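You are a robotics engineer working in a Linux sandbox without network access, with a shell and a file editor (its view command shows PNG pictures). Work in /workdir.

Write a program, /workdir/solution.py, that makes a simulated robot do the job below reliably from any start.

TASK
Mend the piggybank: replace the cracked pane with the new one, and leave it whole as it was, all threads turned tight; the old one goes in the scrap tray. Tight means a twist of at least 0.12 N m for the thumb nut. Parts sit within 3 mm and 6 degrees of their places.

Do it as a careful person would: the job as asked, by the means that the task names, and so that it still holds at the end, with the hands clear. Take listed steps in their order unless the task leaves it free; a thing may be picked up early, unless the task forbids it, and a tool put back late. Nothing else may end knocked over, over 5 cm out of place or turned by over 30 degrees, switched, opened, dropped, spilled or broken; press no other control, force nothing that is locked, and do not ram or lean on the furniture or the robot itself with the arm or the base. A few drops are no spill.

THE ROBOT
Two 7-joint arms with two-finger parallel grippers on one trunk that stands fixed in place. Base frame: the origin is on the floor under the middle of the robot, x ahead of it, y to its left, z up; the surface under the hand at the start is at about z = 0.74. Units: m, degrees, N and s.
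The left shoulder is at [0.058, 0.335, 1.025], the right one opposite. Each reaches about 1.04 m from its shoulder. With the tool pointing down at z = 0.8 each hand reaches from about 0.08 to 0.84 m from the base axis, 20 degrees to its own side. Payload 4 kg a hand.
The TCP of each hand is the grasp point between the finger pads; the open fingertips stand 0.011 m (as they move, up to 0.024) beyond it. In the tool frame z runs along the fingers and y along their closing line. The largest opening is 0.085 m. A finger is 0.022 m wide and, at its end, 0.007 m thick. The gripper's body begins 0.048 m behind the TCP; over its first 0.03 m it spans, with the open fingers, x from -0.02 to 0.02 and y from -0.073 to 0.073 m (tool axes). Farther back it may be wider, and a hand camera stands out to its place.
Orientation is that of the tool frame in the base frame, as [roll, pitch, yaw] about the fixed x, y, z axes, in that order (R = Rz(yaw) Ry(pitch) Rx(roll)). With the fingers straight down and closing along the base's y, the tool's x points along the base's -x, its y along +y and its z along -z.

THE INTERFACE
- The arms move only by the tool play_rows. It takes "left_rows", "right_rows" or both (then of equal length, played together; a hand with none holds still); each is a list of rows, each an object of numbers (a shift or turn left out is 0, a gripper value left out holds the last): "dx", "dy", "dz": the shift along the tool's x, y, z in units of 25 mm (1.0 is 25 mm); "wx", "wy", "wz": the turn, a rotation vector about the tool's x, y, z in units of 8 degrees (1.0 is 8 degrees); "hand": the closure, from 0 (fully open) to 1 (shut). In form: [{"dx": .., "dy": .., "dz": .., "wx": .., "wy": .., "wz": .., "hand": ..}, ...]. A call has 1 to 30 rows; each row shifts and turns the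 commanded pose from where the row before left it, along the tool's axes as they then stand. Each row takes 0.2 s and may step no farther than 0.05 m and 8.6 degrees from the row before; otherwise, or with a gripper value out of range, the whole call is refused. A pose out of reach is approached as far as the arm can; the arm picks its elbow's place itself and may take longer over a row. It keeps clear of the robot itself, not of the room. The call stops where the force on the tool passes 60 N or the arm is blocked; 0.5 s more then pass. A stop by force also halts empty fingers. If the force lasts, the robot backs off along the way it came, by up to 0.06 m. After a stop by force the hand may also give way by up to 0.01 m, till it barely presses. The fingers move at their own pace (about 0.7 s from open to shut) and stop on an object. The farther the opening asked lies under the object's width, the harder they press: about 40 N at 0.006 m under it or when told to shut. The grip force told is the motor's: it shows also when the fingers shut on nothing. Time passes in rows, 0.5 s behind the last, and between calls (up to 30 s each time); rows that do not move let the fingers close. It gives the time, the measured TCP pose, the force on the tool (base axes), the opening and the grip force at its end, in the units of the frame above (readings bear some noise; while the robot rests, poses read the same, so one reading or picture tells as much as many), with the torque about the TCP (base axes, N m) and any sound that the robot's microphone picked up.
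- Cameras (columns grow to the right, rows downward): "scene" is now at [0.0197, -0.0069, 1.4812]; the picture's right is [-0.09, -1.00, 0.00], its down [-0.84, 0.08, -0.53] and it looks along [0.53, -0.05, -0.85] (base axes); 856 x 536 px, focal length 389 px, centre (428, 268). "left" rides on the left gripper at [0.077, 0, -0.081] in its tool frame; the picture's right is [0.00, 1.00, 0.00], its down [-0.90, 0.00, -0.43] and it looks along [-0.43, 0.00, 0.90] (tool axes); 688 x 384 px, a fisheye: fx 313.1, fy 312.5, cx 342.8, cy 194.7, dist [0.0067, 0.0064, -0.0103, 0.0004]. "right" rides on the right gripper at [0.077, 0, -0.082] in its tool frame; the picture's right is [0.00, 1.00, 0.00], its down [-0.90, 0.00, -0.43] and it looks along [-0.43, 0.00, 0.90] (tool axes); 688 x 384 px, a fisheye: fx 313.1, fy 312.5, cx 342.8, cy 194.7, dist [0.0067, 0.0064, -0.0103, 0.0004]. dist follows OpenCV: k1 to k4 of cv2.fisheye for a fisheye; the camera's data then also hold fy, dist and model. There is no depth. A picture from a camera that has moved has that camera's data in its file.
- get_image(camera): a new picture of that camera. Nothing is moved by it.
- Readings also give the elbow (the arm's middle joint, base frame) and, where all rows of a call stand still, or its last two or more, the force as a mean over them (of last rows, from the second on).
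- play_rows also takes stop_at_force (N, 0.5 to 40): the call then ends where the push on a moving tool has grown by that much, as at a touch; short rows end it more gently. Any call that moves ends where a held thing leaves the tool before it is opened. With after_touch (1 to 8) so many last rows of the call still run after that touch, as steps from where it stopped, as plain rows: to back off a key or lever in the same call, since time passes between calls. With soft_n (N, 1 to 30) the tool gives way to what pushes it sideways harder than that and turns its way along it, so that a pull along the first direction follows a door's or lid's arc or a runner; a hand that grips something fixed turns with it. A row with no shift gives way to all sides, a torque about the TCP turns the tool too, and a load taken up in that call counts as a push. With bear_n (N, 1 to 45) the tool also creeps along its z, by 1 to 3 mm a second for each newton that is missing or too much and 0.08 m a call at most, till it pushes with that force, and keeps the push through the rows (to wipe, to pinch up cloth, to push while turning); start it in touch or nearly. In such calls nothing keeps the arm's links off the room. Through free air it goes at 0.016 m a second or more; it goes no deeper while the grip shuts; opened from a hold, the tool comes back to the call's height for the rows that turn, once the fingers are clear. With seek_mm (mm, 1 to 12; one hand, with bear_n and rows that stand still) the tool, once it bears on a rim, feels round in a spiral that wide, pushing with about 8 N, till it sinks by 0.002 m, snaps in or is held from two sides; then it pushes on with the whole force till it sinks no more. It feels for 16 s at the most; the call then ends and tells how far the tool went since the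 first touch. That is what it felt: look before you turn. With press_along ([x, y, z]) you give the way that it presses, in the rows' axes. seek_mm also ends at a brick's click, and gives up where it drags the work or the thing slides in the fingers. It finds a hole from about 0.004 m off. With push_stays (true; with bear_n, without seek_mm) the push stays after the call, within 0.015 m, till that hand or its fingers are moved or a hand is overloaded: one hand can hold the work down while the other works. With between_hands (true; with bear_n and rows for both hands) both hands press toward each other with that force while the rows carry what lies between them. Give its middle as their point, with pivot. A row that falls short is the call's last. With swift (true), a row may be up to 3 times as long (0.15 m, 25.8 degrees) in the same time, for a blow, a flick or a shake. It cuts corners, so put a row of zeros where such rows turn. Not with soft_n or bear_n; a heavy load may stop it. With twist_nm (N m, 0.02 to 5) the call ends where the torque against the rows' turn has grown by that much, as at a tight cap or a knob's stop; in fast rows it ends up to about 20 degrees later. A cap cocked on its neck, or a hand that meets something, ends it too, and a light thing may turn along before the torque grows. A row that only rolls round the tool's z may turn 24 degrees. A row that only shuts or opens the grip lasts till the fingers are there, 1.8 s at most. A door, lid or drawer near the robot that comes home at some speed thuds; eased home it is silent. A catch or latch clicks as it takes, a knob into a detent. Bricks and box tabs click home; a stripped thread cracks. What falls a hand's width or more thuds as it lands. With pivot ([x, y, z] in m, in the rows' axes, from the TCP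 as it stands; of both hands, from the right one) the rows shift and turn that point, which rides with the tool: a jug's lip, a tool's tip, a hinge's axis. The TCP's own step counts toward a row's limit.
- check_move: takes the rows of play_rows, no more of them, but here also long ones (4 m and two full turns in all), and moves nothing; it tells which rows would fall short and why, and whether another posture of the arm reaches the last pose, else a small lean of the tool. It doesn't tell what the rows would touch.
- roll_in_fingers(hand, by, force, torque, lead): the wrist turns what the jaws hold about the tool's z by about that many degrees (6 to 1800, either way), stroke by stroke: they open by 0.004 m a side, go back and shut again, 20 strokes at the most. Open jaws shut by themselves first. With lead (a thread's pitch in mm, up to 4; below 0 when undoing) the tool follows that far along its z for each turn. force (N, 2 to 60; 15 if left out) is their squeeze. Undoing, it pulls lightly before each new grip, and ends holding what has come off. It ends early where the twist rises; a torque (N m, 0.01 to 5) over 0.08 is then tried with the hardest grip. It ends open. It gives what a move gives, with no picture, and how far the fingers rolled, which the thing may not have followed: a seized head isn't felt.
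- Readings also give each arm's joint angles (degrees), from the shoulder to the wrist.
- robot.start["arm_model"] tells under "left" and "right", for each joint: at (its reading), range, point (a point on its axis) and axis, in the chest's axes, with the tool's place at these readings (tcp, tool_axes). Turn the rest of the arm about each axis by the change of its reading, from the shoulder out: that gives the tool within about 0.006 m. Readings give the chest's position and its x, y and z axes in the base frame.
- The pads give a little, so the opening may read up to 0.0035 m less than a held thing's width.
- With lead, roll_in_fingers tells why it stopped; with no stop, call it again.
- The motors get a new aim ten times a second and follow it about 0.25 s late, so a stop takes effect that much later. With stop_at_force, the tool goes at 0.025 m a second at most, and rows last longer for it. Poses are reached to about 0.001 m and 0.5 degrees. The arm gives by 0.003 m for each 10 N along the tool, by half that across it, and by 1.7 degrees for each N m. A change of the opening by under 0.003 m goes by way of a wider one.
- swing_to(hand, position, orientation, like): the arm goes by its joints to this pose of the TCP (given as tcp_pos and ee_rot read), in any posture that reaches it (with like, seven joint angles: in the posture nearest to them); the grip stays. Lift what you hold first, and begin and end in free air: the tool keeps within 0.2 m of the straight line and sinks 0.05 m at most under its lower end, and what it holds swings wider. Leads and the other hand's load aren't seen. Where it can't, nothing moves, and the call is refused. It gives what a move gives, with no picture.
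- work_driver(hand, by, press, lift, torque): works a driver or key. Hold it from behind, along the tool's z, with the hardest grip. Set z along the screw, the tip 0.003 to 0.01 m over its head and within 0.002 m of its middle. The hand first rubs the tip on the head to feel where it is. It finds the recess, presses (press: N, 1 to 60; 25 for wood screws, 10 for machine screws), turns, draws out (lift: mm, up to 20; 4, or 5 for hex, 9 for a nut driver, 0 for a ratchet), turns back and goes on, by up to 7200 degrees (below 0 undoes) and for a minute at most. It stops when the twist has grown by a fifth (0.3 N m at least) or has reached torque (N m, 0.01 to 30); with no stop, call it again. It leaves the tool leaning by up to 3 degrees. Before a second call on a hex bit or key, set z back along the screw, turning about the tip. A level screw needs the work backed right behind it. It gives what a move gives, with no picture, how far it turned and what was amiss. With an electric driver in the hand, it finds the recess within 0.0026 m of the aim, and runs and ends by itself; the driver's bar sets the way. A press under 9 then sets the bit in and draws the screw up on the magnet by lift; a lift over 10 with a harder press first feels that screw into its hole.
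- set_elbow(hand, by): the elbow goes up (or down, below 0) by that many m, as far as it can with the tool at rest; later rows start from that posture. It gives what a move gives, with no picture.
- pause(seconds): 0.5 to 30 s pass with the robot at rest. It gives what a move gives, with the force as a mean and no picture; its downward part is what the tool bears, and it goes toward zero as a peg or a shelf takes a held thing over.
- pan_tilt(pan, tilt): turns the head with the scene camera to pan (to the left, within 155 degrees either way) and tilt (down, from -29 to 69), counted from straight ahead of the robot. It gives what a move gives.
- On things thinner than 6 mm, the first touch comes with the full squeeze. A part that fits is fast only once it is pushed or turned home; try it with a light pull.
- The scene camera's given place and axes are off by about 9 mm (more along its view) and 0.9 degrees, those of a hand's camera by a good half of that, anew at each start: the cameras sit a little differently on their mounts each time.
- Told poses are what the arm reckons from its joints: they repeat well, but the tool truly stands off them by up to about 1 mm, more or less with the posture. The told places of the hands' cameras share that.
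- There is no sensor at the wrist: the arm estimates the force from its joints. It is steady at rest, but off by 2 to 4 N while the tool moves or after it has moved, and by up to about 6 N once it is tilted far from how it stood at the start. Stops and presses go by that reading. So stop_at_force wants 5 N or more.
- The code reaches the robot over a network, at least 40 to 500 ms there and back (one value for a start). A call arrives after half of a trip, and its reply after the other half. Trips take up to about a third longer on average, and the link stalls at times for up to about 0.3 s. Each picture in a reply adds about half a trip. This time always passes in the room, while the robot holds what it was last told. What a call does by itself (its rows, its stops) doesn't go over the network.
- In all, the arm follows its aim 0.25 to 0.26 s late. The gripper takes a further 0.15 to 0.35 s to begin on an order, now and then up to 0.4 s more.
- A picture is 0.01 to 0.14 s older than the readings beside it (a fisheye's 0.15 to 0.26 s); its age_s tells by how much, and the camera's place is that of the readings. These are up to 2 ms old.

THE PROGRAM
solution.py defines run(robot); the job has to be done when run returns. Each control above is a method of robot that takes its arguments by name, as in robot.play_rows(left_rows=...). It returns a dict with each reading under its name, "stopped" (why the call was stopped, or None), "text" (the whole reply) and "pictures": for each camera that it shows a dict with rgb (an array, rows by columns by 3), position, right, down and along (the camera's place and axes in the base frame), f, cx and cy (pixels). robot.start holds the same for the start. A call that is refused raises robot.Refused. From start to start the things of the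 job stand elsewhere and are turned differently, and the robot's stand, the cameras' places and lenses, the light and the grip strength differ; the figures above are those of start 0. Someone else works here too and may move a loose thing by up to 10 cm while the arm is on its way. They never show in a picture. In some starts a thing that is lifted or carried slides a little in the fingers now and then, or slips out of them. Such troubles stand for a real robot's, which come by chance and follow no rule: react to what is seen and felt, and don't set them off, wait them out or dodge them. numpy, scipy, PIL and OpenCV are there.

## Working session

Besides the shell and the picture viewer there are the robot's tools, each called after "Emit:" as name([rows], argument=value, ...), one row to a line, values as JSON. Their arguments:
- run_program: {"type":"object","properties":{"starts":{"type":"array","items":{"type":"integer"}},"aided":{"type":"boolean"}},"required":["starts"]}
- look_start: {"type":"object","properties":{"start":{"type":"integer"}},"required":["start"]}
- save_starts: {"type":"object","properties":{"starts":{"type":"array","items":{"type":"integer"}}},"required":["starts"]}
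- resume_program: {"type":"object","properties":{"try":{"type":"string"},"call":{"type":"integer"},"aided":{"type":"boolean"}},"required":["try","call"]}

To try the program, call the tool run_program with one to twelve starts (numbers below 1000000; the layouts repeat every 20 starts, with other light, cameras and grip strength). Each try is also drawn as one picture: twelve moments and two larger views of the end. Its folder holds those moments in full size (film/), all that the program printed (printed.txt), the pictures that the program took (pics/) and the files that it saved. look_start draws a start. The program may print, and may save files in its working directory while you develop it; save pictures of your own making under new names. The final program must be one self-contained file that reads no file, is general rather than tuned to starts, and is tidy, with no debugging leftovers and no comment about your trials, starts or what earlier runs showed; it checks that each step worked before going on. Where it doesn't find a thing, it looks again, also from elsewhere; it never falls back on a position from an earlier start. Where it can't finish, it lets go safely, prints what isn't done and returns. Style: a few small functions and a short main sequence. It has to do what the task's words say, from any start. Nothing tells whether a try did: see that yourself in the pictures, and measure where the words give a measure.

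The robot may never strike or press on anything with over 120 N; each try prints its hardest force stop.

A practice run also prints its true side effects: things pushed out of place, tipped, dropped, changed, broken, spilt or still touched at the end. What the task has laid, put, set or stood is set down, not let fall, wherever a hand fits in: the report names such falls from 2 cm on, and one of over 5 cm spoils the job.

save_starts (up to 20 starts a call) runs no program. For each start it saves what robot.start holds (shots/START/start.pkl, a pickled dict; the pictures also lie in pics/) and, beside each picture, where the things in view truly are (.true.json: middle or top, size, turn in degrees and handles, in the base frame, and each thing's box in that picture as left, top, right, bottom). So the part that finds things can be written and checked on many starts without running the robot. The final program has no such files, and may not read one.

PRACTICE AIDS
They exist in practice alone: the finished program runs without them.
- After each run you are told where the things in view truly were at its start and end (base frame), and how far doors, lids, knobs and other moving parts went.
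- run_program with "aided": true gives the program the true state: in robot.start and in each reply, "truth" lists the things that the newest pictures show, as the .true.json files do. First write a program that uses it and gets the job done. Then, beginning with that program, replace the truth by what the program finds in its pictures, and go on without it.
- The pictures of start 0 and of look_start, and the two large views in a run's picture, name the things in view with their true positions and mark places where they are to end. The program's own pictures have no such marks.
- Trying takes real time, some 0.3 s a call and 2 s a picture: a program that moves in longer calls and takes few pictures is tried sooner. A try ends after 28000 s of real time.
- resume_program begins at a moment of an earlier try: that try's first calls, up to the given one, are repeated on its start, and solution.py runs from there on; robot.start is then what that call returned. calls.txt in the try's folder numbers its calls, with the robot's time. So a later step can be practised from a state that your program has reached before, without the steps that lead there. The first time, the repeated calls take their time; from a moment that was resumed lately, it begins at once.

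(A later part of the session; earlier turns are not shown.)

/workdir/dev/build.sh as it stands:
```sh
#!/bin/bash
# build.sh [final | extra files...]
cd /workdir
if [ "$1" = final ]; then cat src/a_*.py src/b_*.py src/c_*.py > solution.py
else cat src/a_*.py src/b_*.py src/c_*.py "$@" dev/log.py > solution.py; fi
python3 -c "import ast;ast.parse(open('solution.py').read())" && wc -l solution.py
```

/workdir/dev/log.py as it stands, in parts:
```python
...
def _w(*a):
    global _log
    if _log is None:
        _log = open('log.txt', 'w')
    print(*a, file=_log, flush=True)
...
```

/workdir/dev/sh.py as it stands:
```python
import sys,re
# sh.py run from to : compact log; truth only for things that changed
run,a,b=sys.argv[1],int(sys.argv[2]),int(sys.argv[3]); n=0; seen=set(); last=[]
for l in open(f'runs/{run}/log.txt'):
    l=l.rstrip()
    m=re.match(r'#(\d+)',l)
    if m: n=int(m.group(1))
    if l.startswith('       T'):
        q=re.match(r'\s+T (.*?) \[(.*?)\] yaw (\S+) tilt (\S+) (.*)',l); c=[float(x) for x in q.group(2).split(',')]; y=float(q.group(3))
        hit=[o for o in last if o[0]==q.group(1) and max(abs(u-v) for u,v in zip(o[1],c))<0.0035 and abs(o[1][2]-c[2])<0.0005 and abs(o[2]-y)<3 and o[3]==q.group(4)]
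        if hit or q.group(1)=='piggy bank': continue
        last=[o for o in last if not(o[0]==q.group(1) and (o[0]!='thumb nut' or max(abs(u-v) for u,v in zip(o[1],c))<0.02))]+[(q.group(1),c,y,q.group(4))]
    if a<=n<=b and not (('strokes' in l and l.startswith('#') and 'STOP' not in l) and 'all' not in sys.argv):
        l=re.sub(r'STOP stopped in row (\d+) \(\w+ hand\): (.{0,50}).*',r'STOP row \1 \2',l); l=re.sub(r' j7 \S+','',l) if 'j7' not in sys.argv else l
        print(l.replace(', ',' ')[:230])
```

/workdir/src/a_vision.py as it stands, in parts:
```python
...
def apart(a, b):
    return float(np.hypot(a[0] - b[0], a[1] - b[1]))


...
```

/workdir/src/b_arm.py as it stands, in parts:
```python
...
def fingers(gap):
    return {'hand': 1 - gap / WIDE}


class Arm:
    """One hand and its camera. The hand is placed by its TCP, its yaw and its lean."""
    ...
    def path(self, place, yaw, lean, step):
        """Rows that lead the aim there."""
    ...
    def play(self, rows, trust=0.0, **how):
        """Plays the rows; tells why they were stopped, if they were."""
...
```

```bash
cd /workdir; python3 dev/seats.py $(ls runs | grep 012_)
```

```text
== 012_start22
#168 fit_pane l grip 32.9 feet -0.0
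#181 fit_nut l grip 26.4 (-1.8 0.4 s0.81) (0.1 -0.6 s0.86) feet 0.2 rolled 201.0
#206 fit_nut r grip 27.1 (-1.0 0.5 s0.83) (1.2 -2.2 s0.81) feet -0.4 rolled 211.0
#229 fit_nut r grip 26.9 (-0.2 0.7 s0.82) (1.5 0.5 s0.81) feet -0.1 rolled 211.0
#254 fit_nut l grip 27.9 (-2.3 0.7 s0.82) (-0.1 -0.9 s0.87) feet -0.6 rolled 199.0
== 012_start23
#168 fit_pane l grip 33.2 feet 0.4
#181 fit_nut l grip 26.9 (-0.7 0.2 s0.83) (-0.7 -0.5 s0.82) feet 0.4 rolled 203.0
#206 fit_nut r grip 28.1 (-0.5 0.6 s0.78) (0.5 -0.2 s0.84) feet 4.1 2.0 5.1 5.2 2.1 FAILED
#272 fit_nut r grip 27.9 (-0.4 1.0 s0.85) (1.1 -1.6 s0.83) feet -0.2 rolled 186.0
#295 fit_nut r grip 28.2 (1.1 0.7 s0.84) (1.9 -0.1 s0.84) feet -0.1 rolled 211.0
#320 fit_nut l grip 28.5 (0.6 0.2 s0.84) (-0.7 -1.1 s0.87) feet -0.2 rolled 186.0
== 012_start25
#166 fit_pane l grip 33.7 feet -0.4
#181 fit_nut r grip 26.3 (0.1 -0.6 s0.80) (-0.1 -1.0 s0.88) feet -0.1 rolled 211.0
#204 fit_nut r grip 28.4 (-0.1 -0.6 s0.84) (1.1 -1.6 s0.88) feet -0.2 rolled 211.0
#227 fit_nut r grip 27.0 (-0.8 -1.0 s0.81) (0.2 -1.5 s0.87) feet -0.1 rolled 211.0
#250 fit_nut r grip 28.6 (-0.3 -0.9 s0.84) (0.5 -1.4 s0.89) feet -0.2 rolled 211.0
== 012_start26
#164 fit_pane l grip 33.0 feet -0.2
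#179 fit_nut r grip 26.5 (1.1 0.3 s0.84) (0.0 1.8 s0.84) feet -0.2 rolled 211.0
#202 fit_nut r grip 26.7 (0.7 0.6 s0.85) (0.2 0.6 s0.85) feet -0.3 rolled 211.0
#225 fit_nut r grip 27.1 (0.4 0.2 s0.83) (0.5 2.4 s0.86) feet -0.5 rolled 211.0
#248 fit_nut r grip 27.2 (-0.4 0.3 s0.83) (-2.0 0.2 s0.83) feet -0.1 rolled 211.0
== 012_start28
#197 fit_pane l grip 33.1 feet 0.1
#210 fit_nut l grip 26.8 (0.0 -0.3 s0.82) (-1.5 -0.6 s0.79) feet -0.1 rolled 203.0
#233 fit_nut l grip 26.5 (1.0 -0.4 s0.80) (-0.2 -0.1 s0.86) feet -0.3 rolled 201.0
#256 fit_nut l grip 26.9 (0.1 0.2 s0.83) (-1.6 1.7 s0.80) feet -0.2 rolled 203.0
#279 fit_nut l grip 26.4 (0.6 -0.5 s0.81) (-1.8 0.9 s0.86) feet -0.2 rolled 213.0
== 012_start29
#170 fit_pane l grip 34.0 feet 0.2
#183 fit_nut l grip 26.5 (2.7 0.6 s0.63) (-0.8 2.1 s0.80) feet 8.9 9.0 9.2 9.2 9.5 FAILED
#237 fit_nut l grip 27.0 (-1.4 1.2 s0.84) (-0.8 1.8 s0.84) feet -0.4 rolled 191.0
#260 fit_nut l grip 26.5 (-0.5 1.2 s0.83) (0.0 0.8 s0.85) feet 0.0 rolled 201.0
#283 fit_nut l grip 27.2 (-0.1 1.4 s0.82) (-0.3 1.5 s0.81) feet 1.1 rolled 203.0
#306 fit_nut l grip 28.4 (-1.2 1.4 s0.82) (-1.4 1.0 s0.87) feet 0.0 rolled 201.0
== 012_start30
#164 fit_pane l grip 33.3 feet 0.1
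#260 fit_nut r grip 26.6 (-1.8 -1.7 s0.75) (2.1 -2.2 s0.86) feet 3.6 1.5 rolled 211.0
#316 fit_nut r grip 27.4 (0.8 -0.8 s0.84) (0.8 -0.1 s0.82) feet -0.3 rolled 211.0
#339 fit_nut r grip 28.4 (0.1 -0.9 s0.82) (0.5 -1.5 s0.83) feet -0.2 rolled 211.0
#362 fit_nut r grip 26.7 (0.7 -0.9 s0.83) (2.5 -0.5 s0.85) feet 0.1 rolled 211.0
== 012_start31
#185 fit_pane l grip 33.5 feet 0.1
#198 fit_nut l grip 28.1 (-0.7 1.4 s0.84) (1.0 1.7 s0.86) feet 0.1 rolled 202.0
#223 fit_nut r grip 28.7 (-0.1 -0.8 s0.82) (1.2 0.9 s0.86) feet 0.0 rolled 210.0
#246 fit_nut r grip 26.8 (-0.1 -0.8 s0.83) (1.4 1.5 s0.88) feet -0.2 rolled 211.0
#271 fit_nut l grip 27.3 (-0.3 1.6 s0.84) (-0.9 0.9 s0.86) feet -0.1 rolled 186.0
```

View /workdir/runs/012_start30/film.png

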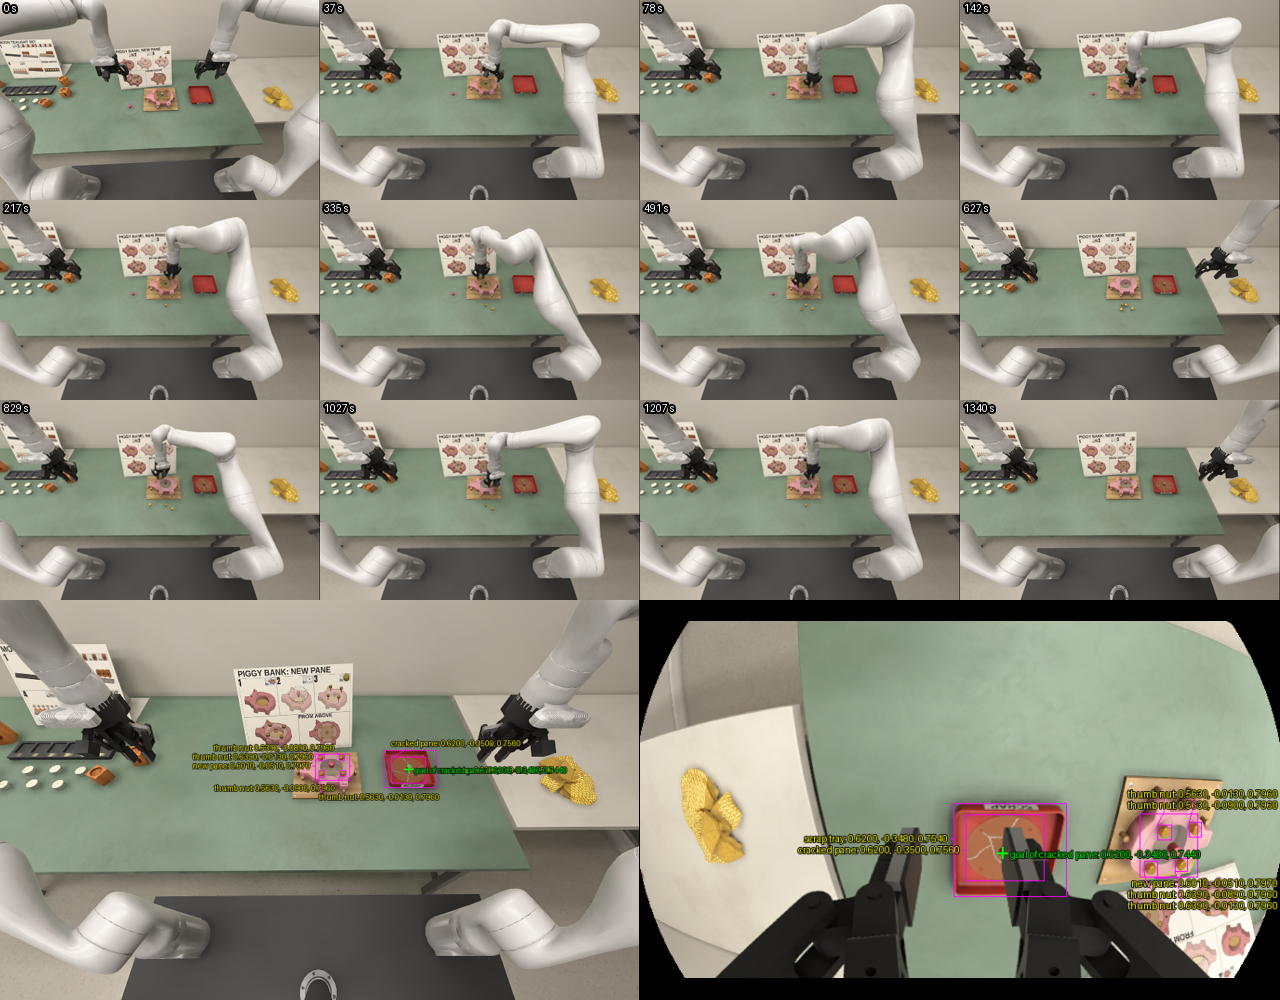

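```bash
cd /workdir; for r in 28 31; do echo == $r; grep -n "FAILED" runs/012_start$r/log.txt; done; python3 dev/sh.py 012_start31 156 186 | cut -c1-190
```

```text
== 28
91:!! FAILED attempt.take_off_nut.bare_place.hover.lift.move.read a part has slipped out of the left hand
232:!! FAILED attempt.fit_pane.hover.lift.move.read a part has slipped out of the left hand
== 31
214:!! FAILED attempt.fit_pane.pick.grasp.take.require the fingers have not got hold of the part
#156 attempt.fit_pane.flat_pane.look PIC 029 left
    > knobs => ([0.5213 0.2722])
#157 attempt.fit_pane.flat_pane.hover.move   t=592.9 l [0.5219 0.2717 0.8503] [-180.0 0.2 179.8] F [0.4 -0.7 -0.2] Tz 0.19 gap 0.0852 0.2
#158 attempt.fit_pane.flat_pane.look PIC 030 left
    > knobs => ([0.5226 0.2718])
#159 attempt.fit_pane.flat_pane.hover.move   t=594.3 l [0.5225 0.2717 0.8304] [-180.0 0.1 179.8] F [-0.6 0.5 -1.0] Tz 0.07 gap 0.0852 0.0
#160 attempt.fit_pane.flat_pane.look PIC 031 left
    > knobs => ([0.5232 0.2718])
    > find [0.5232 0.2718 0.7400] KNOB 0.0100 => [0.5214 0.2720 0.7400] score 0.92
    > search_ring [0.5214 0.2720 0.7400] HOLE 0.0030 => Ring(0.5220 0.2720 1.00)
    > find [0.5760 0.2730 0.7400] HOLE 0.0050 => [0.5763 0.2733 0.7400] score 0.79
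    > find [0.5211 0.3260 0.7400] HOLE 0.0050 => [0.5205 0.3268 0.7400] score 0.83
    > find [0.4680 0.2711 0.7400] HOLE 0.0050 => [0.4671 0.2706 0.7400] score 0.58
    > find [0.5230 0.2180 0.7400] HOLE 0.0050 => [0.5232 0.2172 0.7400] score 0.80
    > find_ring Ring(0.5220 0.2720 1.00) 0.7400 HOLE 3 => Ring(0.5218 0.2720 1.41)
#161 attempt.fit_pane.pick.hover.move   t=596.9 l [0.5219 0.2716 0.85] [179.9 0.3 -133.1] F [0.5 -0.5 -1.5] Tz -0.05 gap 0.036 0.0
#162 attempt.fit_pane.pick.grasp.feel  {'stop_at_force': 6} t=600.8 l [0.5214 0.2714 0.7732] [179.9 0.3 -133.2] F [0.6 0.3 0.4] Tz 0.11 gap 0.036 0.0
#163 attempt.fit_pane.pick.grasp   t=602.0 l [0.522 0.2724 0.7728] [-179.8 0.1 -133.2] F [0.33 -0.85 -0.05] Tz 0.07 gap 0.0 28.9
!! FAILED attempt.fit_pane.pick.grasp.take.require the fingers have not got hold of the part
#164 attempt.let_go pause {'seconds': 0.5} t=603.1 r [0.4194 -0.4191 1.0503] [179.9 0.0 -180.0] F [-1.27 -0.3 -0.36] Tz -0.06 gap 0.0852 0.0
#165 attempt.let_go.release   t=604.6 l [0.5221 0.2723 0.7728] [-179.8 0.1 -133.2] F [-0.15 -0.77 -0.88] Tz 0.12 gap 0.036 0.1
#166 attempt.let_go.lift.move   t=606.3 l [0.522 0.2715 0.8506] [179.9 -0.2 -133.2] F [0.3 0.1 -1.6] Tz 0.03 gap 0.036 0.1
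#167 attempt.let_go pause {'seconds': 0.5} t=607.4 r [0.4194 -0.4191 1.0503] [179.9 0.0 -180.0] F [-1.4 0.17 -0.53] Tz -0.02 gap 0.0852 0.1
#168 attempt.fit_pane.sightings.views.rest.move   t=608.7 l [0.5192 0.2761 0.9056] [179.9 -0.2 -133.2] F [0.3 -0.7 -1.3] Tz 0.06 gap 0.036 0.1
#169 attempt.fit_pane.sightings.views.rest.move   t=610.9 l [0.4202 0.4194 1.0502] [179.7 0.0 179.8] F [0.6 -1.5 -0.9] Tz 0.08 gap 0.036 0.0
#170 attempt.fit_pane.sightings.views pan_tilt {'pan': 0 'tilt': 58} t=612.2 r [0.4195 -0.419 1.0503] [179.9 0.0 -180.0] F [-1.4 -0.4 -0.1] Tz -0.02 gap 0.0852 0.1
#171 attempt.fit_pane.sightings.views PIC 032 scene
    > knobs => ([0.6149 0.2423])
#172 attempt.fit_pane.flat_pane.hover.move   t=615.5 l [0.6151 0.2423 0.9301] [-180.0 0.0 -179.9] F [-0.9 -0.3 -0.8] Tz 0.03 gap 0.0852 0.1
#173 attempt.fit_pane.flat_pane.look PIC 033 left
    > knobs => ([0.5933 0.2302])
#174 attempt.fit_pane.flat_pane.hover.move   t=617.3 l [0.5932 0.2303 0.8506] [-180.0 0.0 -180.0] F [0.7 -2.2 -0.5] Tz 0.11 gap 0.0852 0.0
#175 attempt.fit_pane.flat_pane.look PIC 034 left
    > knobs => ([0.5948 0.2310])
#176 attempt.fit_pane.flat_pane.hover.move   t=618.6 l [0.595 0.2307 0.8296] [-180.0 0.0 -179.9] F [0.3 -0.4 1.0] Tz 0.28 gap 0.0852 0.0
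#177 attempt.fit_pane.flat_pane.look PIC 035 left
    > knobs => ([0.5949 0.2311])
    > find [0.5949 0.2311 0.7400] KNOB 0.0100 => [0.5931 0.2312 0.7400] score 0.92
    > search_ring [0.5931 0.2312 0.7400] HOLE 0.0030 => Ring(0.5931 0.2312 2.00)
    > find [0.6470 0.2331 0.7400] HOLE 0.0050 => [0.6479 0.2332 0.7400] score 0.76
    > find [0.5912 0.2852 0.7400] HOLE 0.0050 => [0.5915 0.2859 0.7400] score 0.87
    > find [0.5391 0.2294 0.7400] HOLE 0.0050 => [0.5391 0.2292 0.7400] score 0.57
    > find [0.5950 0.1773 0.7400] HOLE 0.0050 => [0.5953 0.1767 0.7400] score 0.83
    > find_ring Ring(0.5931 0.2312 2.00) 0.7400 HOLE 3 => Ring(0.5935 0.2312 2.07)
#178 attempt.fit_pane.pick.hover.move   t=621.2 l [0.5939 0.2315 0.8502] [179.9 0.1 -133.0] F [0.4 -1.2 -0.9] Tz 0.12 gap 0.0364 0.0
#179 attempt.fit_pane.pick.grasp.feel  {'stop_at_force': 6} t=625.1 l [0.5938 0.2307 0.7734] [179.9 0.1 -133.1] F [-0.6 -1.2 0.7] Tz 0.14 gap 0.0364 0.1
#180 attempt.fit_pane.pick.grasp   t=626.4 l [0.5939 0.2308 0.7735] [179.9 0.1 -133.1] F [-0.52 -0.89 0.47] Tz 0.06 gap 0.0208 37.0
#181 attempt.fit_pane.hover.lift.move   t=628.1 l [0.5933 0.2313 0.8508] [179.9 0.1 -133.1] F [1.2 0.2 -1.5] Tz 0.06 gap 0.0208 36.7
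#182 attempt.fit_pane.hover.move   t=630.5 l [0.6002 0.0006 0.8501] [-179.9 0.0 -179.6] F [0.3 0.5 -1.5] Tz 0.09 gap 0.0208 36.4
#183 attempt.fit_pane.look PIC 036 left
    > find [0.5619 -0.0375 0.8166] HOLE 0.0050 => [0.5628 -0.0379 0.8166] score 0.64
    > find [0.5621 0.0389 0.8166] HOLE 0.0050 => [0.5619 0.0400 0.8166] score 0.72
    > find_ring Ring(0.6002 0.0006 44.83) 0.8166 HOLE 2 (2 1) => Ring(0.6006 0.0015 45.65)
    > find [0.5614 -0.0375 0.7850] STUD 0.0050 => [0.5631 -0.0369 0.7850] score 0.73
    > find [0.5616 0.0389 0.7850] STUD 0.0050 => [0.5631 0.0401 0.7850] score 0.64
    > find_ring Ring(0.5997 0.0006 44.83) 0.7850 STUD 2 (2 1) => Ring(0.6013 0.0016 45.01)
#184 attempt.fit_pane.seat.move   t=632.0 l [0.6014 0.0009 0.8359] [-179.9 0.0 179.5] F [0.1 -0.4 0.0] Tz 0.17 gap 0.0208 37.0
#185 attempt.fit_pane.seat.feel  {'stop_at_force': 6} t=635.1 l [0.6016 0.0012 0.8186] [180.0 0.0 179.4] F [-0.2 -0.3 1.4] Tz 0.09 gap 0.0208 36.4 STOP row 12 the force on the tool changed b
#186 attempt.fit_pane.release   t=636.4 l [0.6016 0.0012 0.8186] [180.0 0.0 179.4] F [0.1 -0.75 0.33] Tz 0.05 gap 0.0364 0.1
```

```bash
cd /workdir; python3 dev/sh.py 012_start29 176 238 | cut -c1-190
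```

```text
#176 attempt.fit_nut.pick.hover.move   t=605.4 l [0.4044 0.0854 0.85] [180.0 -0.2 179.9] F [1.0 0.9 0.3] Tz 0.01 gap 0.0363 0.0
#177 attempt.fit_nut.pick.grasp.feel  {'stop_at_force': 6} t=609.4 l [0.4042 0.0857 0.7662] [180.0 -0.2 179.9] F [1.1 -0.7 -0.2] Tz -0.08 gap 0.0363 0.0
#178 attempt.fit_nut.pick.grasp   t=610.8 l [0.4045 0.0858 0.7665] [180.0 -0.2 179.9] F [1.12 -1.05 -0.14] Tz -0.03 gap 0.0185 32.5
#179 attempt.fit_nut.hover.lift.move   t=612.6 l [0.4053 0.0859 0.8498] [180.0 -0.2 179.9] F [0.6 -1.7 -0.2] Tz 0.16 gap 0.0185 32.7
#180 attempt.fit_nut.hover.move   t=618.0 l [0.6384 0.0893 0.8493] [-179.9 -0.2 -15.1] F [-1.1 -1.9 0.5] Tz 0.03 gap 0.0185 32.3
#181 attempt.fit_nut.look PIC 035 left
    > find [0.6384 0.0893 0.8228] NUT 0.0060 => [0.6411 0.0899 0.8228] score 0.63
    > find [0.6381 0.0893 0.7850] STUD 0.0060 => [0.6373 0.0914 0.7850] score 0.80
#182 attempt.fit_nut.seat.move   t=619.6 l [0.6347 0.0911 0.8292] [-179.9 -0.2 -14.7] F [0.4 -2.6 1.8] Tz 0.16 gap 0.0185 32.8
#183 attempt.fit_nut.seat.feel  {'stop_at_force': 6} t=621.0 l [0.6347 0.0912 0.8292] [-179.9 -0.2 -14.7] F [0.9 -2.8 1.3] Tz 0.17 gap 0.0185 33.1 STOP row 4 the force on the tool changed by
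#184 attempt.fit_nut.seat.move   t=622.0 l [0.6355 0.0911 0.8297] [179.9 0.3 -15.2] F [0.1 -1.9 3.3] Tz 0.12 gap 0.0185 33.2
#185 attempt.fit_nut.seat.feel  {'stop_at_force': 6} t=623.5 l [0.6363 0.0909 0.8293] [180.0 0.3 -15.1] F [0.4 -0.7 1.3] Tz 0.0 gap 0.0185 32.8 STOP row 4 the force on the tool changed by as
#186 attempt.fit_nut.seat.move   t=624.5 l [0.6328 0.0913 0.8295] [-179.9 -0.3 -15.2] F [1.4 -0.8 2.8] Tz 0.08 gap 0.0185 32.5
#187 attempt.fit_nut.seat.feel  {'stop_at_force': 6} t=625.9 l [0.6326 0.0913 0.8295] [-179.9 -0.1 -15.2] F [-0.2 -0.5 2.2] Tz 0.06 gap 0.0185 33.2 STOP row 4 the force on the tool changed b
#188 attempt.fit_nut.seat.move   t=626.9 l [0.6349 0.0893 0.8295] [179.7 -0.3 -15.1] F [-1.1 -1.1 3.5] Tz 0.14 gap 0.0185 32.5
#189 attempt.fit_nut.seat.feel  {'stop_at_force': 6} t=628.2 l [0.6347 0.0893 0.8295] [179.7 -0.3 -15.2] F [-1.3 -1.3 2.6] Tz 0.15 gap 0.0185 32.9 STOP row 4 the force on the tool changed by
#190 attempt.fit_nut.seat.move   t=629.2 l [0.6348 0.0915 0.8294] [179.9 0.3 -14.7] F [-0.4 -1.9 3.2] Tz 0.15 gap 0.0185 32.4
#191 attempt.fit_nut.seat.feel  {'stop_at_force': 6} t=630.6 l [0.6345 0.0922 0.8298] [-179.9 0.4 -14.6] F [-0.5 -0.4 2.8] Tz 0.17 gap 0.0185 32.6 STOP row 4 the force on the tool changed by
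!! FAILED attempt.fit_nut.seat a part does not go down over the studs
#192 attempt.let_go pause {'seconds': 0.5} t=631.7 r [0.4204 -0.4191 1.0508] [-179.9 0.0 179.9] F [1.03 -0.89 0.71] Tz -0.07 gap 0.0851 0.0
#193 attempt.let_go.lower.hover.lift.move   t=632.9 l [0.6343 0.0921 0.8495] [-180.0 0.3 -14.7] F [1.0 -1.3 -0.6] Tz 0.07 gap 0.0185 32.6
#194 attempt.let_go.lower.hover.move   t=638.3 l [0.4051 0.0863 0.8489] [179.9 0.1 -179.9] F [0.5 -1.7 2.0] Tz 0.17 gap 0.0185 32.6
#195 attempt.let_go.lower.hover.move   t=639.5 l [0.4045 0.0864 0.8019] [179.9 0.1 -180.0] F [-0.6 -0.3 0.0] Tz 0.13 gap 0.0185 32.8
#196 attempt.let_go.lower.feel  {'stop_at_force': 6} t=643.6 l [0.4048 0.0855 0.7726] [179.9 0.1 -180.0] F [0.8 -0.5 1.0] Tz 0.24 gap 0.0185 32.4 STOP row 17 the force on the tool changed by
#197 attempt.let_go.release   t=645.0 l [0.4048 0.0856 0.7726] [179.9 0.1 -180.0] F [0.81 -0.41 0.81] Tz 0.22 gap 0.0356 0.1
#198 attempt.let_go.lift.move   t=646.6 l [0.4043 0.0859 0.8498] [179.9 0.1 -180.0] F [-0.1 0.9 -0.4] Tz -0.03 gap 0.0356 0.2
#199 attempt.let_go pause {'seconds': 0.5} t=647.7 r [0.4204 -0.4191 1.0509] [-179.9 0.0 179.9] F [0.48 -0.1 0.92] Tz -0.09 gap 0.0851 0.0
#200 attempt.gather_nuts.retrieve_nut.sightings.views.look_down.hover.move   t=649.3 l [0.4196 0.0515 0.9398] [-179.9 0.0 179.9] F [-0.5 -1.1 1.4] Tz -0.13 gap 0.0851 0.1
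#201 attempt.gather_nuts.retrieve_nut.sightings.views.look_down.look PIC 036 left
    > nuts => ([0.4446 0.0050])
#202 attempt.gather_nuts.retrieve_nut.sightings.views.look_down.hover.move   t=651.8 l [0.6005 0.0514 0.9397] [-179.9 0.0 179.9] F [-0.3 -1.9 -1.0] Tz 0.12 gap 0.0851 0.0
#203 attempt.gather_nuts.retrieve_nut.sightings.views.look_down.look PIC 037 left
    > nuts => ([0.8519 0.0535] [0.8610 0.0040] [0.9470 0.0592] [0.9578 -0.0006])
#204 attempt.gather_nuts.retrieve_nut.sightings.views.rest.move   t=655.1 l [0.42 0.4203 1.0493] [-179.8 0.0 179.9] F [-0.2 -0.8 -0.3] Tz 0.11 gap 0.0851 0.0
#205 attempt.gather_nuts.retrieve_nut.sightings.views pan_tilt {'pan': 0 'tilt': 58} t=656.2 r [0.4204 -0.4192 1.0509] [-179.9 0.0 179.9] F [-0.3 -0.2 0.7] Tz -0.04 gap 0.0851 0.1
#206 attempt.gather_nuts.retrieve_nut.sightings.views PIC 038 scene
    > nuts => ([0.3996 0.0203] [0.4041 0.0833] [0.4405 0.0485] [0.4492 -0.0020] [0.6010 -0.0470] [0.6310 -0.0526])
#207 attempt.gather_nuts.retrieve_nut.locate.hover.move   t=659.6 l [0.3834 0.1239 0.8696] [179.9 -0.1 180.0] F [0.7 -2.1 1.1] Tz 0.02 gap 0.0851 0.1
#208 attempt.gather_nuts.retrieve_nut.locate.look PIC 039 left
#209 attempt.gather_nuts.retrieve_nut.locate.hover.move   t=661.2 l [0.3833 0.044 0.8698] [179.9 -0.1 180.0] F [-0.5 -1.3 0.5] Tz 0.05 gap 0.0851 0.0
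#210 attempt.gather_nuts.retrieve_nut.locate.look PIC 040 left
    > find_anyhow (View View) [0.4041 0.0833] (NUT part0 part15 part30 part45 part60) 0.0400 ([0.5997 0.0493 0.7850] [0.5355 -0.2430 0.7440] [0.4406 0.0525 0.7400] [0.3995 0.0245 0.7400] [0.
#211 attempt.gather_nuts.retrieve_nut.bare_place.hover.move   t=669.0 l [0.4097 0.0513 0.9196] [179.9 -0.1 180.0] F [0.2 -1.9 1.2] Tz 0.13 gap 0.0851 0.1
#212 attempt.gather_nuts.retrieve_nut.bare_place.look PIC 041 left
    > bare_place left [0.3800 0.0511] 0.0600 0.9200 => [0.3440 -0.0180]
#213 attempt.gather_nuts.retrieve_nut.pick.hover.move   t=671.2 l [0.4054 0.0866 0.8502] [-180.0 0.0 169.6] F [0.8 -0.3 1.2] Tz 0.04 gap 0.0363 0.1
#214 attempt.gather_nuts.retrieve_nut.pick.grasp.feel  {'stop_at_force': 6} t=675.2 l [0.4053 0.0864 0.7661] [-180.0 0.0 169.6] F [0.8 -1.5 0.1] Tz 0.19 gap 0.0363 0.1
#215 attempt.gather_nuts.retrieve_nut.pick.grasp   t=676.6 l [0.4054 0.0862 0.7669] [-180.0 0.0 169.6] F [1.77 -1.52 1.04] Tz 0.09 gap 0.0196 32.9
#216 attempt.gather_nuts.retrieve_nut.lower.hover.lift.move   t=678.4 l [0.4055 0.0862 0.8492] [-180.0 0.0 169.6] F [-1.0 -0.1 0.3] Tz 0.05 gap 0.0196 32.7
#217 attempt.gather_nuts.retrieve_nut.lower.hover.move   t=682.0 l [0.3445 -0.0179 0.8494] [180.0 0.1 -90.1] F [0.8 -1.3 1.1] Tz 0.04 gap 0.0196 32.7
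#218 attempt.gather_nuts.retrieve_nut.lower.hover.move   t=683.2 l [0.3436 -0.0173 0.8023] [180.0 0.1 -90.2] F [0.4 0.0 0.3] Tz 0.18 gap 0.0196 33.1
#219 attempt.gather_nuts.retrieve_nut.lower.feel  {'stop_at_force': 6} t=687.8 l [0.3442 -0.0176 0.7667] [180.0 0.1 -90.2] F [0.6 0.0 0.3] Tz 0.03 gap 0.0196 32.4 STOP row 20 the force on th
#220 attempt.gather_nuts.retrieve_nut.release   t=689.0 l [0.3442 -0.0176 0.7667] [180.0 0.1 -90.2] F [0.81 -0.23 -0.17] Tz 0.04 gap 0.0363 0.0
#221 attempt.gather_nuts.retrieve_nut.locate.hover.lift.move   t=690.8 l [0.3439 -0.0176 0.8506] [-179.9 0.0 -90.1] F [2.9 -1.4 -1.2] Tz -0.19 gap 0.0363 0.0
#222 attempt.gather_nuts.retrieve_nut.locate.hover.move   t=694.0 l [0.3242 0.0222 0.8686] [-179.8 0.1 -179.8] F [0.3 -0.2 0.4] Tz -0.01 gap 0.0851 0.0
#223 attempt.gather_nuts.retrieve_nut.locate.look PIC 042 left
#224 attempt.gather_nuts.retrieve_nut.locate.hover.move   t=695.6 l [0.3232 -0.0582 0.87] [-179.9 0.1 -179.7] F [0.1 -0.5 0.7] Tz 0.0 gap 0.0851 0.0
#225 attempt.gather_nuts.retrieve_nut.locate.look PIC 043 left
    > find_anyhow (View View) [0.3440 -0.0180] (NUT part0 part15 part30 part45 part60) 0.0300 ([0.5997 0.0493 0.7850] [0.5355 -0.2430 0.7440] [0.4406 0.0525 0.7400] [0.3995 0.0245 0.7400] [0
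#226 attempt.gather_nuts.retrieve_nut.note_parked.hover.move   t=701.9 l [0.3452 -0.017 0.8496] [-179.8 0.2 179.9] F [-0.3 -2.0 -0.3] Tz 0.08 gap 0.0356 0.0
#227 attempt.gather_nuts.retrieve_nut.note_parked.look PIC 044 left
    > find [0.3446 -0.0168 0.7400] NUT 0.0080 => [0.3444 -0.0173 0.7400] score 0.90
    > find [0.3444 -0.0173 0.7400] BORE 0.0050 => None score 0.20
#228 attempt.fit_nut.hover.move   t=703.0 l [0.3439 -0.0173 0.8506] [-179.9 0.2 179.9] F [-0.8 -1.5 -0.2] Tz 0.07 gap 0.0356 0.1
#229 attempt.fit_nut.look PIC 045 left
    > find [0.3444 -0.0173 0.7400] NUT 0.0080 => [0.3445 -0.0171 0.7400] score 0.89
    > find [0.3445 -0.0171 0.7400] BORE 0.0050 => None score 0.20
#230 attempt.fit_nut.pick.hover.move   t=704.2 l [0.3447 -0.0175 0.8503] [-179.9 -0.3 179.9] F [-1.1 -0.8 1.2] Tz 0.09 gap 0.0356 0.0
#231 attempt.fit_nut.pick.grasp.feel  {'stop_at_force': 6} t=708.2 l [0.3442 -0.0172 0.7666] [-179.9 -0.4 179.9] F [1.2 -0.5 -0.4] Tz 0.02 gap 0.0356 0.0
#232 attempt.fit_nut.pick.grasp   t=709.4 l [0.3446 -0.0167 0.767] [179.8 -0.3 179.9] F [0.84 -1.02 -0.18] Tz -0.03 gap 0.0191 32.8
#233 attempt.fit_nut.hover.lift.move   t=711.2 l [0.3441 -0.017 0.85] [179.8 -0.3 179.9] F [-0.3 -0.5 -0.5] Tz -0.03 gap 0.0191 33.1
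#234 attempt.fit_nut.hover.move   t=716.6 l [0.6378 0.0896 0.8498] [-179.9 -0.1 -15.0] F [-0.5 -1.8 0.4] Tz -0.04 gap 0.0191 32.8
#235 attempt.fit_nut.look PIC 046 left
    > find [0.6378 0.0896 0.8228] NUT 0.0060 => [0.6364 0.0908 0.8228] score 0.84
    > find [0.6381 0.0893 0.7850] STUD 0.0060 => [0.6373 0.0911 0.7850] score 0.84
#236 attempt.fit_nut.seat.move   t=718.2 l [0.6385 0.0902 0.8289] [-179.9 -0.1 -15.0] F [-1.6 -1.0 -1.5] Tz 0.05 gap 0.0191 32.7
#237 attempt.fit_nut.seat.feel  {'stop_at_force': 6} t=720.5 l [0.6389 0.0899 0.8204] [-180.0 -0.1 -15.0] F [0.0 -0.1 1.7] Tz 0.1 gap 0.0191 32.7 STOP row 8 the force on the tool changed by 
```

```bash
cd /workdir; for r in $(ls runs | grep -E '^(00[6-9]|01)'); do [ -f runs/$r/log.txt ] && grep -B3 "slipped" runs/$r/log.txt | grep -v '^  ' | sed -E 's/ F \[.*\] Tz [-0-9.]+//; s/ j7.*//; s/attempt\.//; s/\[-?1[78][0-9.]+, .{1,20}\]//' | cut -c1-150 | sed "s/^/$r /"; done
```

```text
010_start1 #61 grasp.feel  {'stop_at_force': 6} t=183.1 r [0.4405, -0.0489, 0.7679]  gap 0.0367 0.1
010_start1 #62 grasp   t=184.5 r [0.4406, -0.049, 0.7684]  gap 0.0185 43.1
010_start1 #63 lower.hover.lift.move   t=186.7 r [0.4408, -0.0493, 0.8509]  gap 0.0 34.6
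010_start1 !! FAILED lower.hover.lift.move.read what the right hand held has slipped out of it
010_start1 --
010_start1 <run_path>.Failed: what the right hand held has slipped out of it
011_start1 #140 scrap_pane.lift.move   t=576.9 r [0.5994, -0.0502, 0.8346]  gap 0.0208 42.5
011_start1 #141 scrap_pane.lower.hover.lift.move   t=578.0 r [0.599, -0.049, 0.8503]  gap 0.008 1.7
011_start1 #142 scrap_pane.lower.hover.move   t=579.0 r [0.5989, -0.0529, 0.8497]  gap 0.0 34.6
011_start1 !! FAILED scrap_pane.lower.hover.move.read a part has slipped out of the right hand
011_start1 --
011_start1 #398 fit_nut.pick.grasp   t=1322.8 r [0.4399, -0.0494, 0.7685]  gap 0.0185 42.6
011_start1 #399 fit_nut.hover.lift.move   t=1324.8 r [0.4402, -0.0493, 0.8513]  gap 0.0185 43.1
011_start1 #400 fit_nut.hover.move   t=1326.7 r [0.5625, -0.0107, 0.8495]  gap 0.0 34.6
011_start1 !! FAILED fit_nut.hover.move.read a part has slipped out of the right hand
011_start13 #98 take_off_nut.bare_place.hover.move   t=398.2 l [0.4628, 0.0094, 0.8507]  gap 0.0185 40.6
011_start13 #99 take_off_nut.bare_place.hover.move   t=401.1 l [0.4206, -0.0001, 0.8506]  gap 0.0 32.7
011_start13 !! FAILED take_off_nut.bare_place.hover.move.read a part has slipped out of the left hand
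011_start13 --
011_start13 #248 fit_nut.pick.grasp.feel  {'stop_at_force': 6} t=930.9 r [0.3522, -0.0283, 0.7686]  gap 0.0356 0.1
011_start13 #249 fit_nut.pick.grasp   t=932.5 r [0.3523, -0.0282, 0.7685]  gap 0.0185 40.5
011_start13 #250 fit_nut.hover.lift.move   t=934.4 r [0.3524, -0.0282, 0.8508]  gap 0.0056 1.6
011_start13 !! FAILED fit_nut.hover.lift.move.read a part has slipped out of the right hand
011_start19 #158 fit_pane.pick.grasp.feel  {'stop_at_force': 6} t=542.8 l [0.567, 0.1754, 0.7727]  gap 0.036 0.1
011_start19 #159 fit_pane.pick.grasp   t=544.2 l [0.5671, 0.1755, 0.7742]  gap 0.0208 40.0
011_start19 #160 fit_pane.hover.lift.move   t=545.8 l [0.5668, 0.1753, 0.8508]  gap 0.0 30.6
011_start19 !! FAILED fit_pane.hover.lift.move.read a part has slipped out of the left hand
011_start19 --
011_start19 #236 fit_nut.pick.grasp.feel  {'stop_at_force': 6} t=833.5 r [0.342, -0.0617, 0.7667]  gap 0.0356 0.1
011_start19 #237 fit_nut.pick.grasp   t=834.7 r [0.3421, -0.0615, 0.7667]  gap 0.0184 39.8
011_start19 #238 fit_nut.hover.lift.move   t=836.6 r [0.3412, -0.0615, 0.85]  gap 0.0 32.3
011_start19 !! FAILED fit_nut.hover.lift.move.read a part has slipped out of the right hand
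011_start19 --
011_start19 #252 gather_nuts.retrieve_nut.pick.grasp   t=860.0 r [0.3429, -0.0635, 0.7677]  gap 0.0184 40.2
011_start19 #253 gather_nuts.retrieve_nut.lower.hover.lift.move   t=861.8 r [0.3432, -0.0639, 0.8511]  gap 0.0184 39.8
011_start19 #254 gather_nuts.retrieve_nut.lower.hover.move   t=865.1 r [0.2939, -0.014, 0.8507]  gap 0.0 30.1
011_start19 !! FAILED gather_nuts.retrieve_nut.lower.hover.move.read a part has slipped out of the right hand
012_start28 #73 take_off_nut.bare_place.hover.lift.move   t=278.2 l [0.6393, 0.0101, 0.8508]  gap 0.0 25.6
012_start28 !! FAILED take_off_nut.bare_place.hover.lift.move.read a part has slipped out of the left hand
012_start28 --
012_start28 #174 fit_pane.pick.grasp.feel  {'stop_at_force': 6} t=645.9 l [0.5727, 0.2857, 0.7733]  gap 0.0364 0.0
012_start28 #175 fit_pane.pick.grasp   t=647.3 l [0.5726, 0.2857, 0.7733]  gap 0.0208 31.6
012_start28 #176 fit_pane.hover.lift.move   t=649.5 l [0.5729, 0.2856, 0.8504]  gap 0.0 25.9
012_start28 !! FAILED fit_pane.hover.lift.move.read a part has slipped out of the left hand
012_start30 #173 fit_nut.pick.grasp.feel  {'stop_at_force': 6} t=611.6 r [0.4533, 0.0033, 0.7664]  gap 0.0355 0.2
012_start30 #174 fit_nut.pick.grasp   t=613.0 r [0.4534, 0.0033, 0.7666]  gap 0.0182 34.0
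012_start30 #175 fit_nut.hover.lift.move   t=615.1 r [0.4532, 0.003, 0.8502]  gap 0.0 27.0
012_start30 !! FAILED fit_nut.hover.lift.move.read a part has slipped out of the right hand
```

```bash
cd /workdir; ls dev; ls runs; cat dev/e9.py 2>/dev/null | head -60
```

```text
base.py
build.sh
cases.pkl
e1.py
e2.py
e3.py
e4.py
e5.py
log.py
mont.py
mounts_R.pkl
pics.py
seats.py
sh.py
src_v1
src_v2
t1.py
t10.py
t11.py
t12.py
t13.py
t14.py
t15.py
t16.py
t17.py
t2.py
t3.py
t4.py
t5.py
t6.py
t7.py
t8.py
t9.py
vis.py
002_start0
003_start0
004_start0
004_start10
005_start1
005_start12
005_start13
005_start15
005_start18
005_start19
005_start2
005_start3
005_start4
005_start5
005_start7
005_start9
006_start0
006_start15
006_start4
006_start5
007_start0
007_start18
007_start4
007_start5
008_start0
008_start18
008_start19
008_start4
009_start0
009_start19
009_start4
009_start7
010_start0
010_start1
010_start18
010_start4
011_start1
011_start13
011_start19
011_start7
012_start22
012_start23
012_start25
012_start26
012_start28
012_start29
012_start30
012_start31
```

```bash
cd /workdir; grep -n "PIC" runs/012_start28/log.txt | head -40; python3 dev/pics.py 2 1.0 012_start28:2,4,19,20,21,22
```

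```text
8:#6 attempt.survey.sightings.views PIC 001 scene
11:#8 attempt.survey.look PIC 002 left
14:#10 attempt.survey.look PIC 003 left
16:#12 attempt.survey.look PIC 004 left
18:#14 attempt.survey.look PIC 005 left
20:#16 attempt.survey.look PIC 006 left
25:#20 attempt.survey.look PIC 007 right
27:#22 attempt.survey.look PIC 008 right
29:#24 attempt.survey.look PIC 009 right
31:#26 attempt.survey.look PIC 010 right
33:#28 attempt.survey.look PIC 011 right
38:#32 attempt.take_off_nut.look PIC 012 left
60:#50 attempt.take_off_nut.bare_place.look PIC 013 left
67:#56 attempt.take_off_nut.note_parked.look PIC 014 left
71:#58 attempt.take_off_nut.look PIC 015 left
97:#79 attempt.take_off_nut.look PIC 016 left
108:#86 attempt.take_off_nut.bare_place.look PIC 017 left
115:#92 attempt.take_off_nut.note_parked.look PIC 018 left
119:#94 attempt.take_off_nut.look PIC 019 left
141:#112 attempt.take_off_nut.bare_place.look PIC 020 left
148:#118 attempt.take_off_nut.note_parked.look PIC 021 left
152:#120 attempt.take_off_nut.look PIC 022 left
174:#138 attempt.take_off_nut.bare_place.look PIC 023 left
181:#144 attempt.take_off_nut.note_parked.look PIC 024 left
187:#148 attempt.scrap_pane.sightings.views PIC 025 scene
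190:#150 attempt.scrap_pane.tray_below.look PIC 026 right
193:#152 attempt.scrap_pane.cracked_knob.look PIC 027 right
205:#163 attempt.scrap_pane.tray_below.look PIC 028 right
210:#166 attempt.fit_pane.sightings.views PIC 029 scene
213:#168 attempt.fit_pane.flat_pane.look PIC 030 left
216:#170 attempt.fit_pane.flat_pane.look PIC 031 left
219:#172 attempt.fit_pane.flat_pane.look PIC 032 left
239:#183 attempt.fit_pane.sightings.views PIC 033 scene
242:#185 attempt.fit_pane.flat_pane.look PIC 034 left
245:#187 attempt.fit_pane.flat_pane.look PIC 035 left
248:#189 attempt.fit_pane.flat_pane.look PIC 036 left
262:#195 attempt.fit_pane.look PIC 037 left
273:#200 attempt.fit_pane.look PIC 038 left
276:#202 attempt.fit_nut.look PIC 039 left
284:#208 attempt.fit_nut.look PIC 040 left
```

View /workdir/view/m.png

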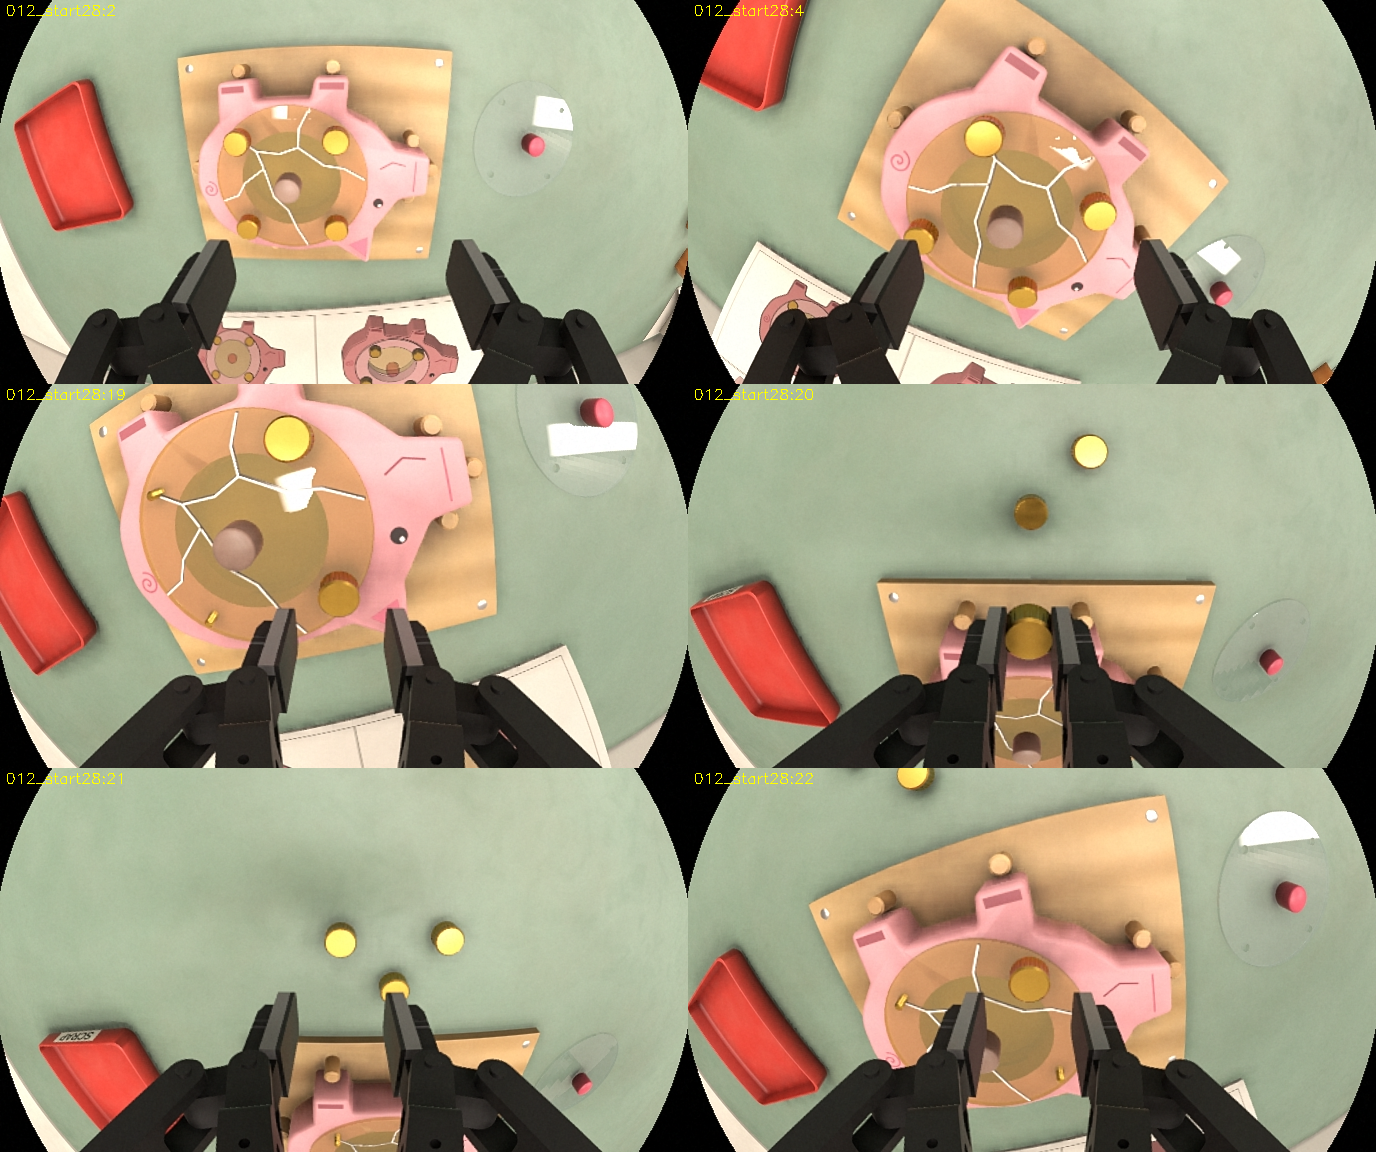

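```bash
cd /workdir; cat > dev/e6.py <<'EOF'


# ---- experiment: let parts fall on the way, to try the recovery
import sys as _s
_rng, _budget = [None], {'take_off_nut': 2, 'scrap_pane': 3, 'fit_pane': 3, 'fit_nut': 3}
_move0, _run0 = Arm.move, run
def _stack():
    f, out = _s._getframe(1), []
    while f:
        out.append(f.f_code.co_name); f = f.f_back
    return out
def _move(self, place, yaw=None, lean=0, step=0.03, gap=None):
    st, L = _stack(), apart(place, self.aim)
    kind = next((k for k in _budget if k in st), None)
    if self.taken_at and L > 0.06 and kind and _budget[kind] > 0 and not {'let_go', 'retrieve_nut', 'lay_flat'} & set(st):
        _budget[kind] -= 1
        u = _rng[0].uniform
        d = {'take_off_nut': u(0, min(L, 0.11)), 'scrap_pane': u(0.0, L - 0.03), 'fit_pane': L - u(0.01, min(L, 0.19)), 'fit_nut': L - u(0, min(L, 0.13))}[kind]
        rows = self.path(place, self.yaw if yaw is None else yaw, lean, u(0.024, 0.03))
        i = min(int(d / L * len(rows)), len(rows) - 1)
        rows = (rows + [{} for _ in range(4)])[:i + 4]
        rows[i].update(fingers(0.03))
        rows += [{}, fingers(0), {}, {}, {}]
        _w('** DROP', kind, 'at %.3f of %.3f' % (d, L))
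        self.play(rows, trust=1)
    return _move0(self, place, yaw, lean, step, gap)
Arm.move = _move
def tighten(arm):
    raise RuntimeError('end of experiment')
def run(robot):
    _rng[0] = np.random.default_rng(int(abs(robot.start['left_tcp_pos'][0] * 1e4 + robot.start['pictures']['scene']['f'] * 100)))
    _run0(robot)
EOF
dev/build.sh dev/e6.py
```

```text
919 solution.py
```

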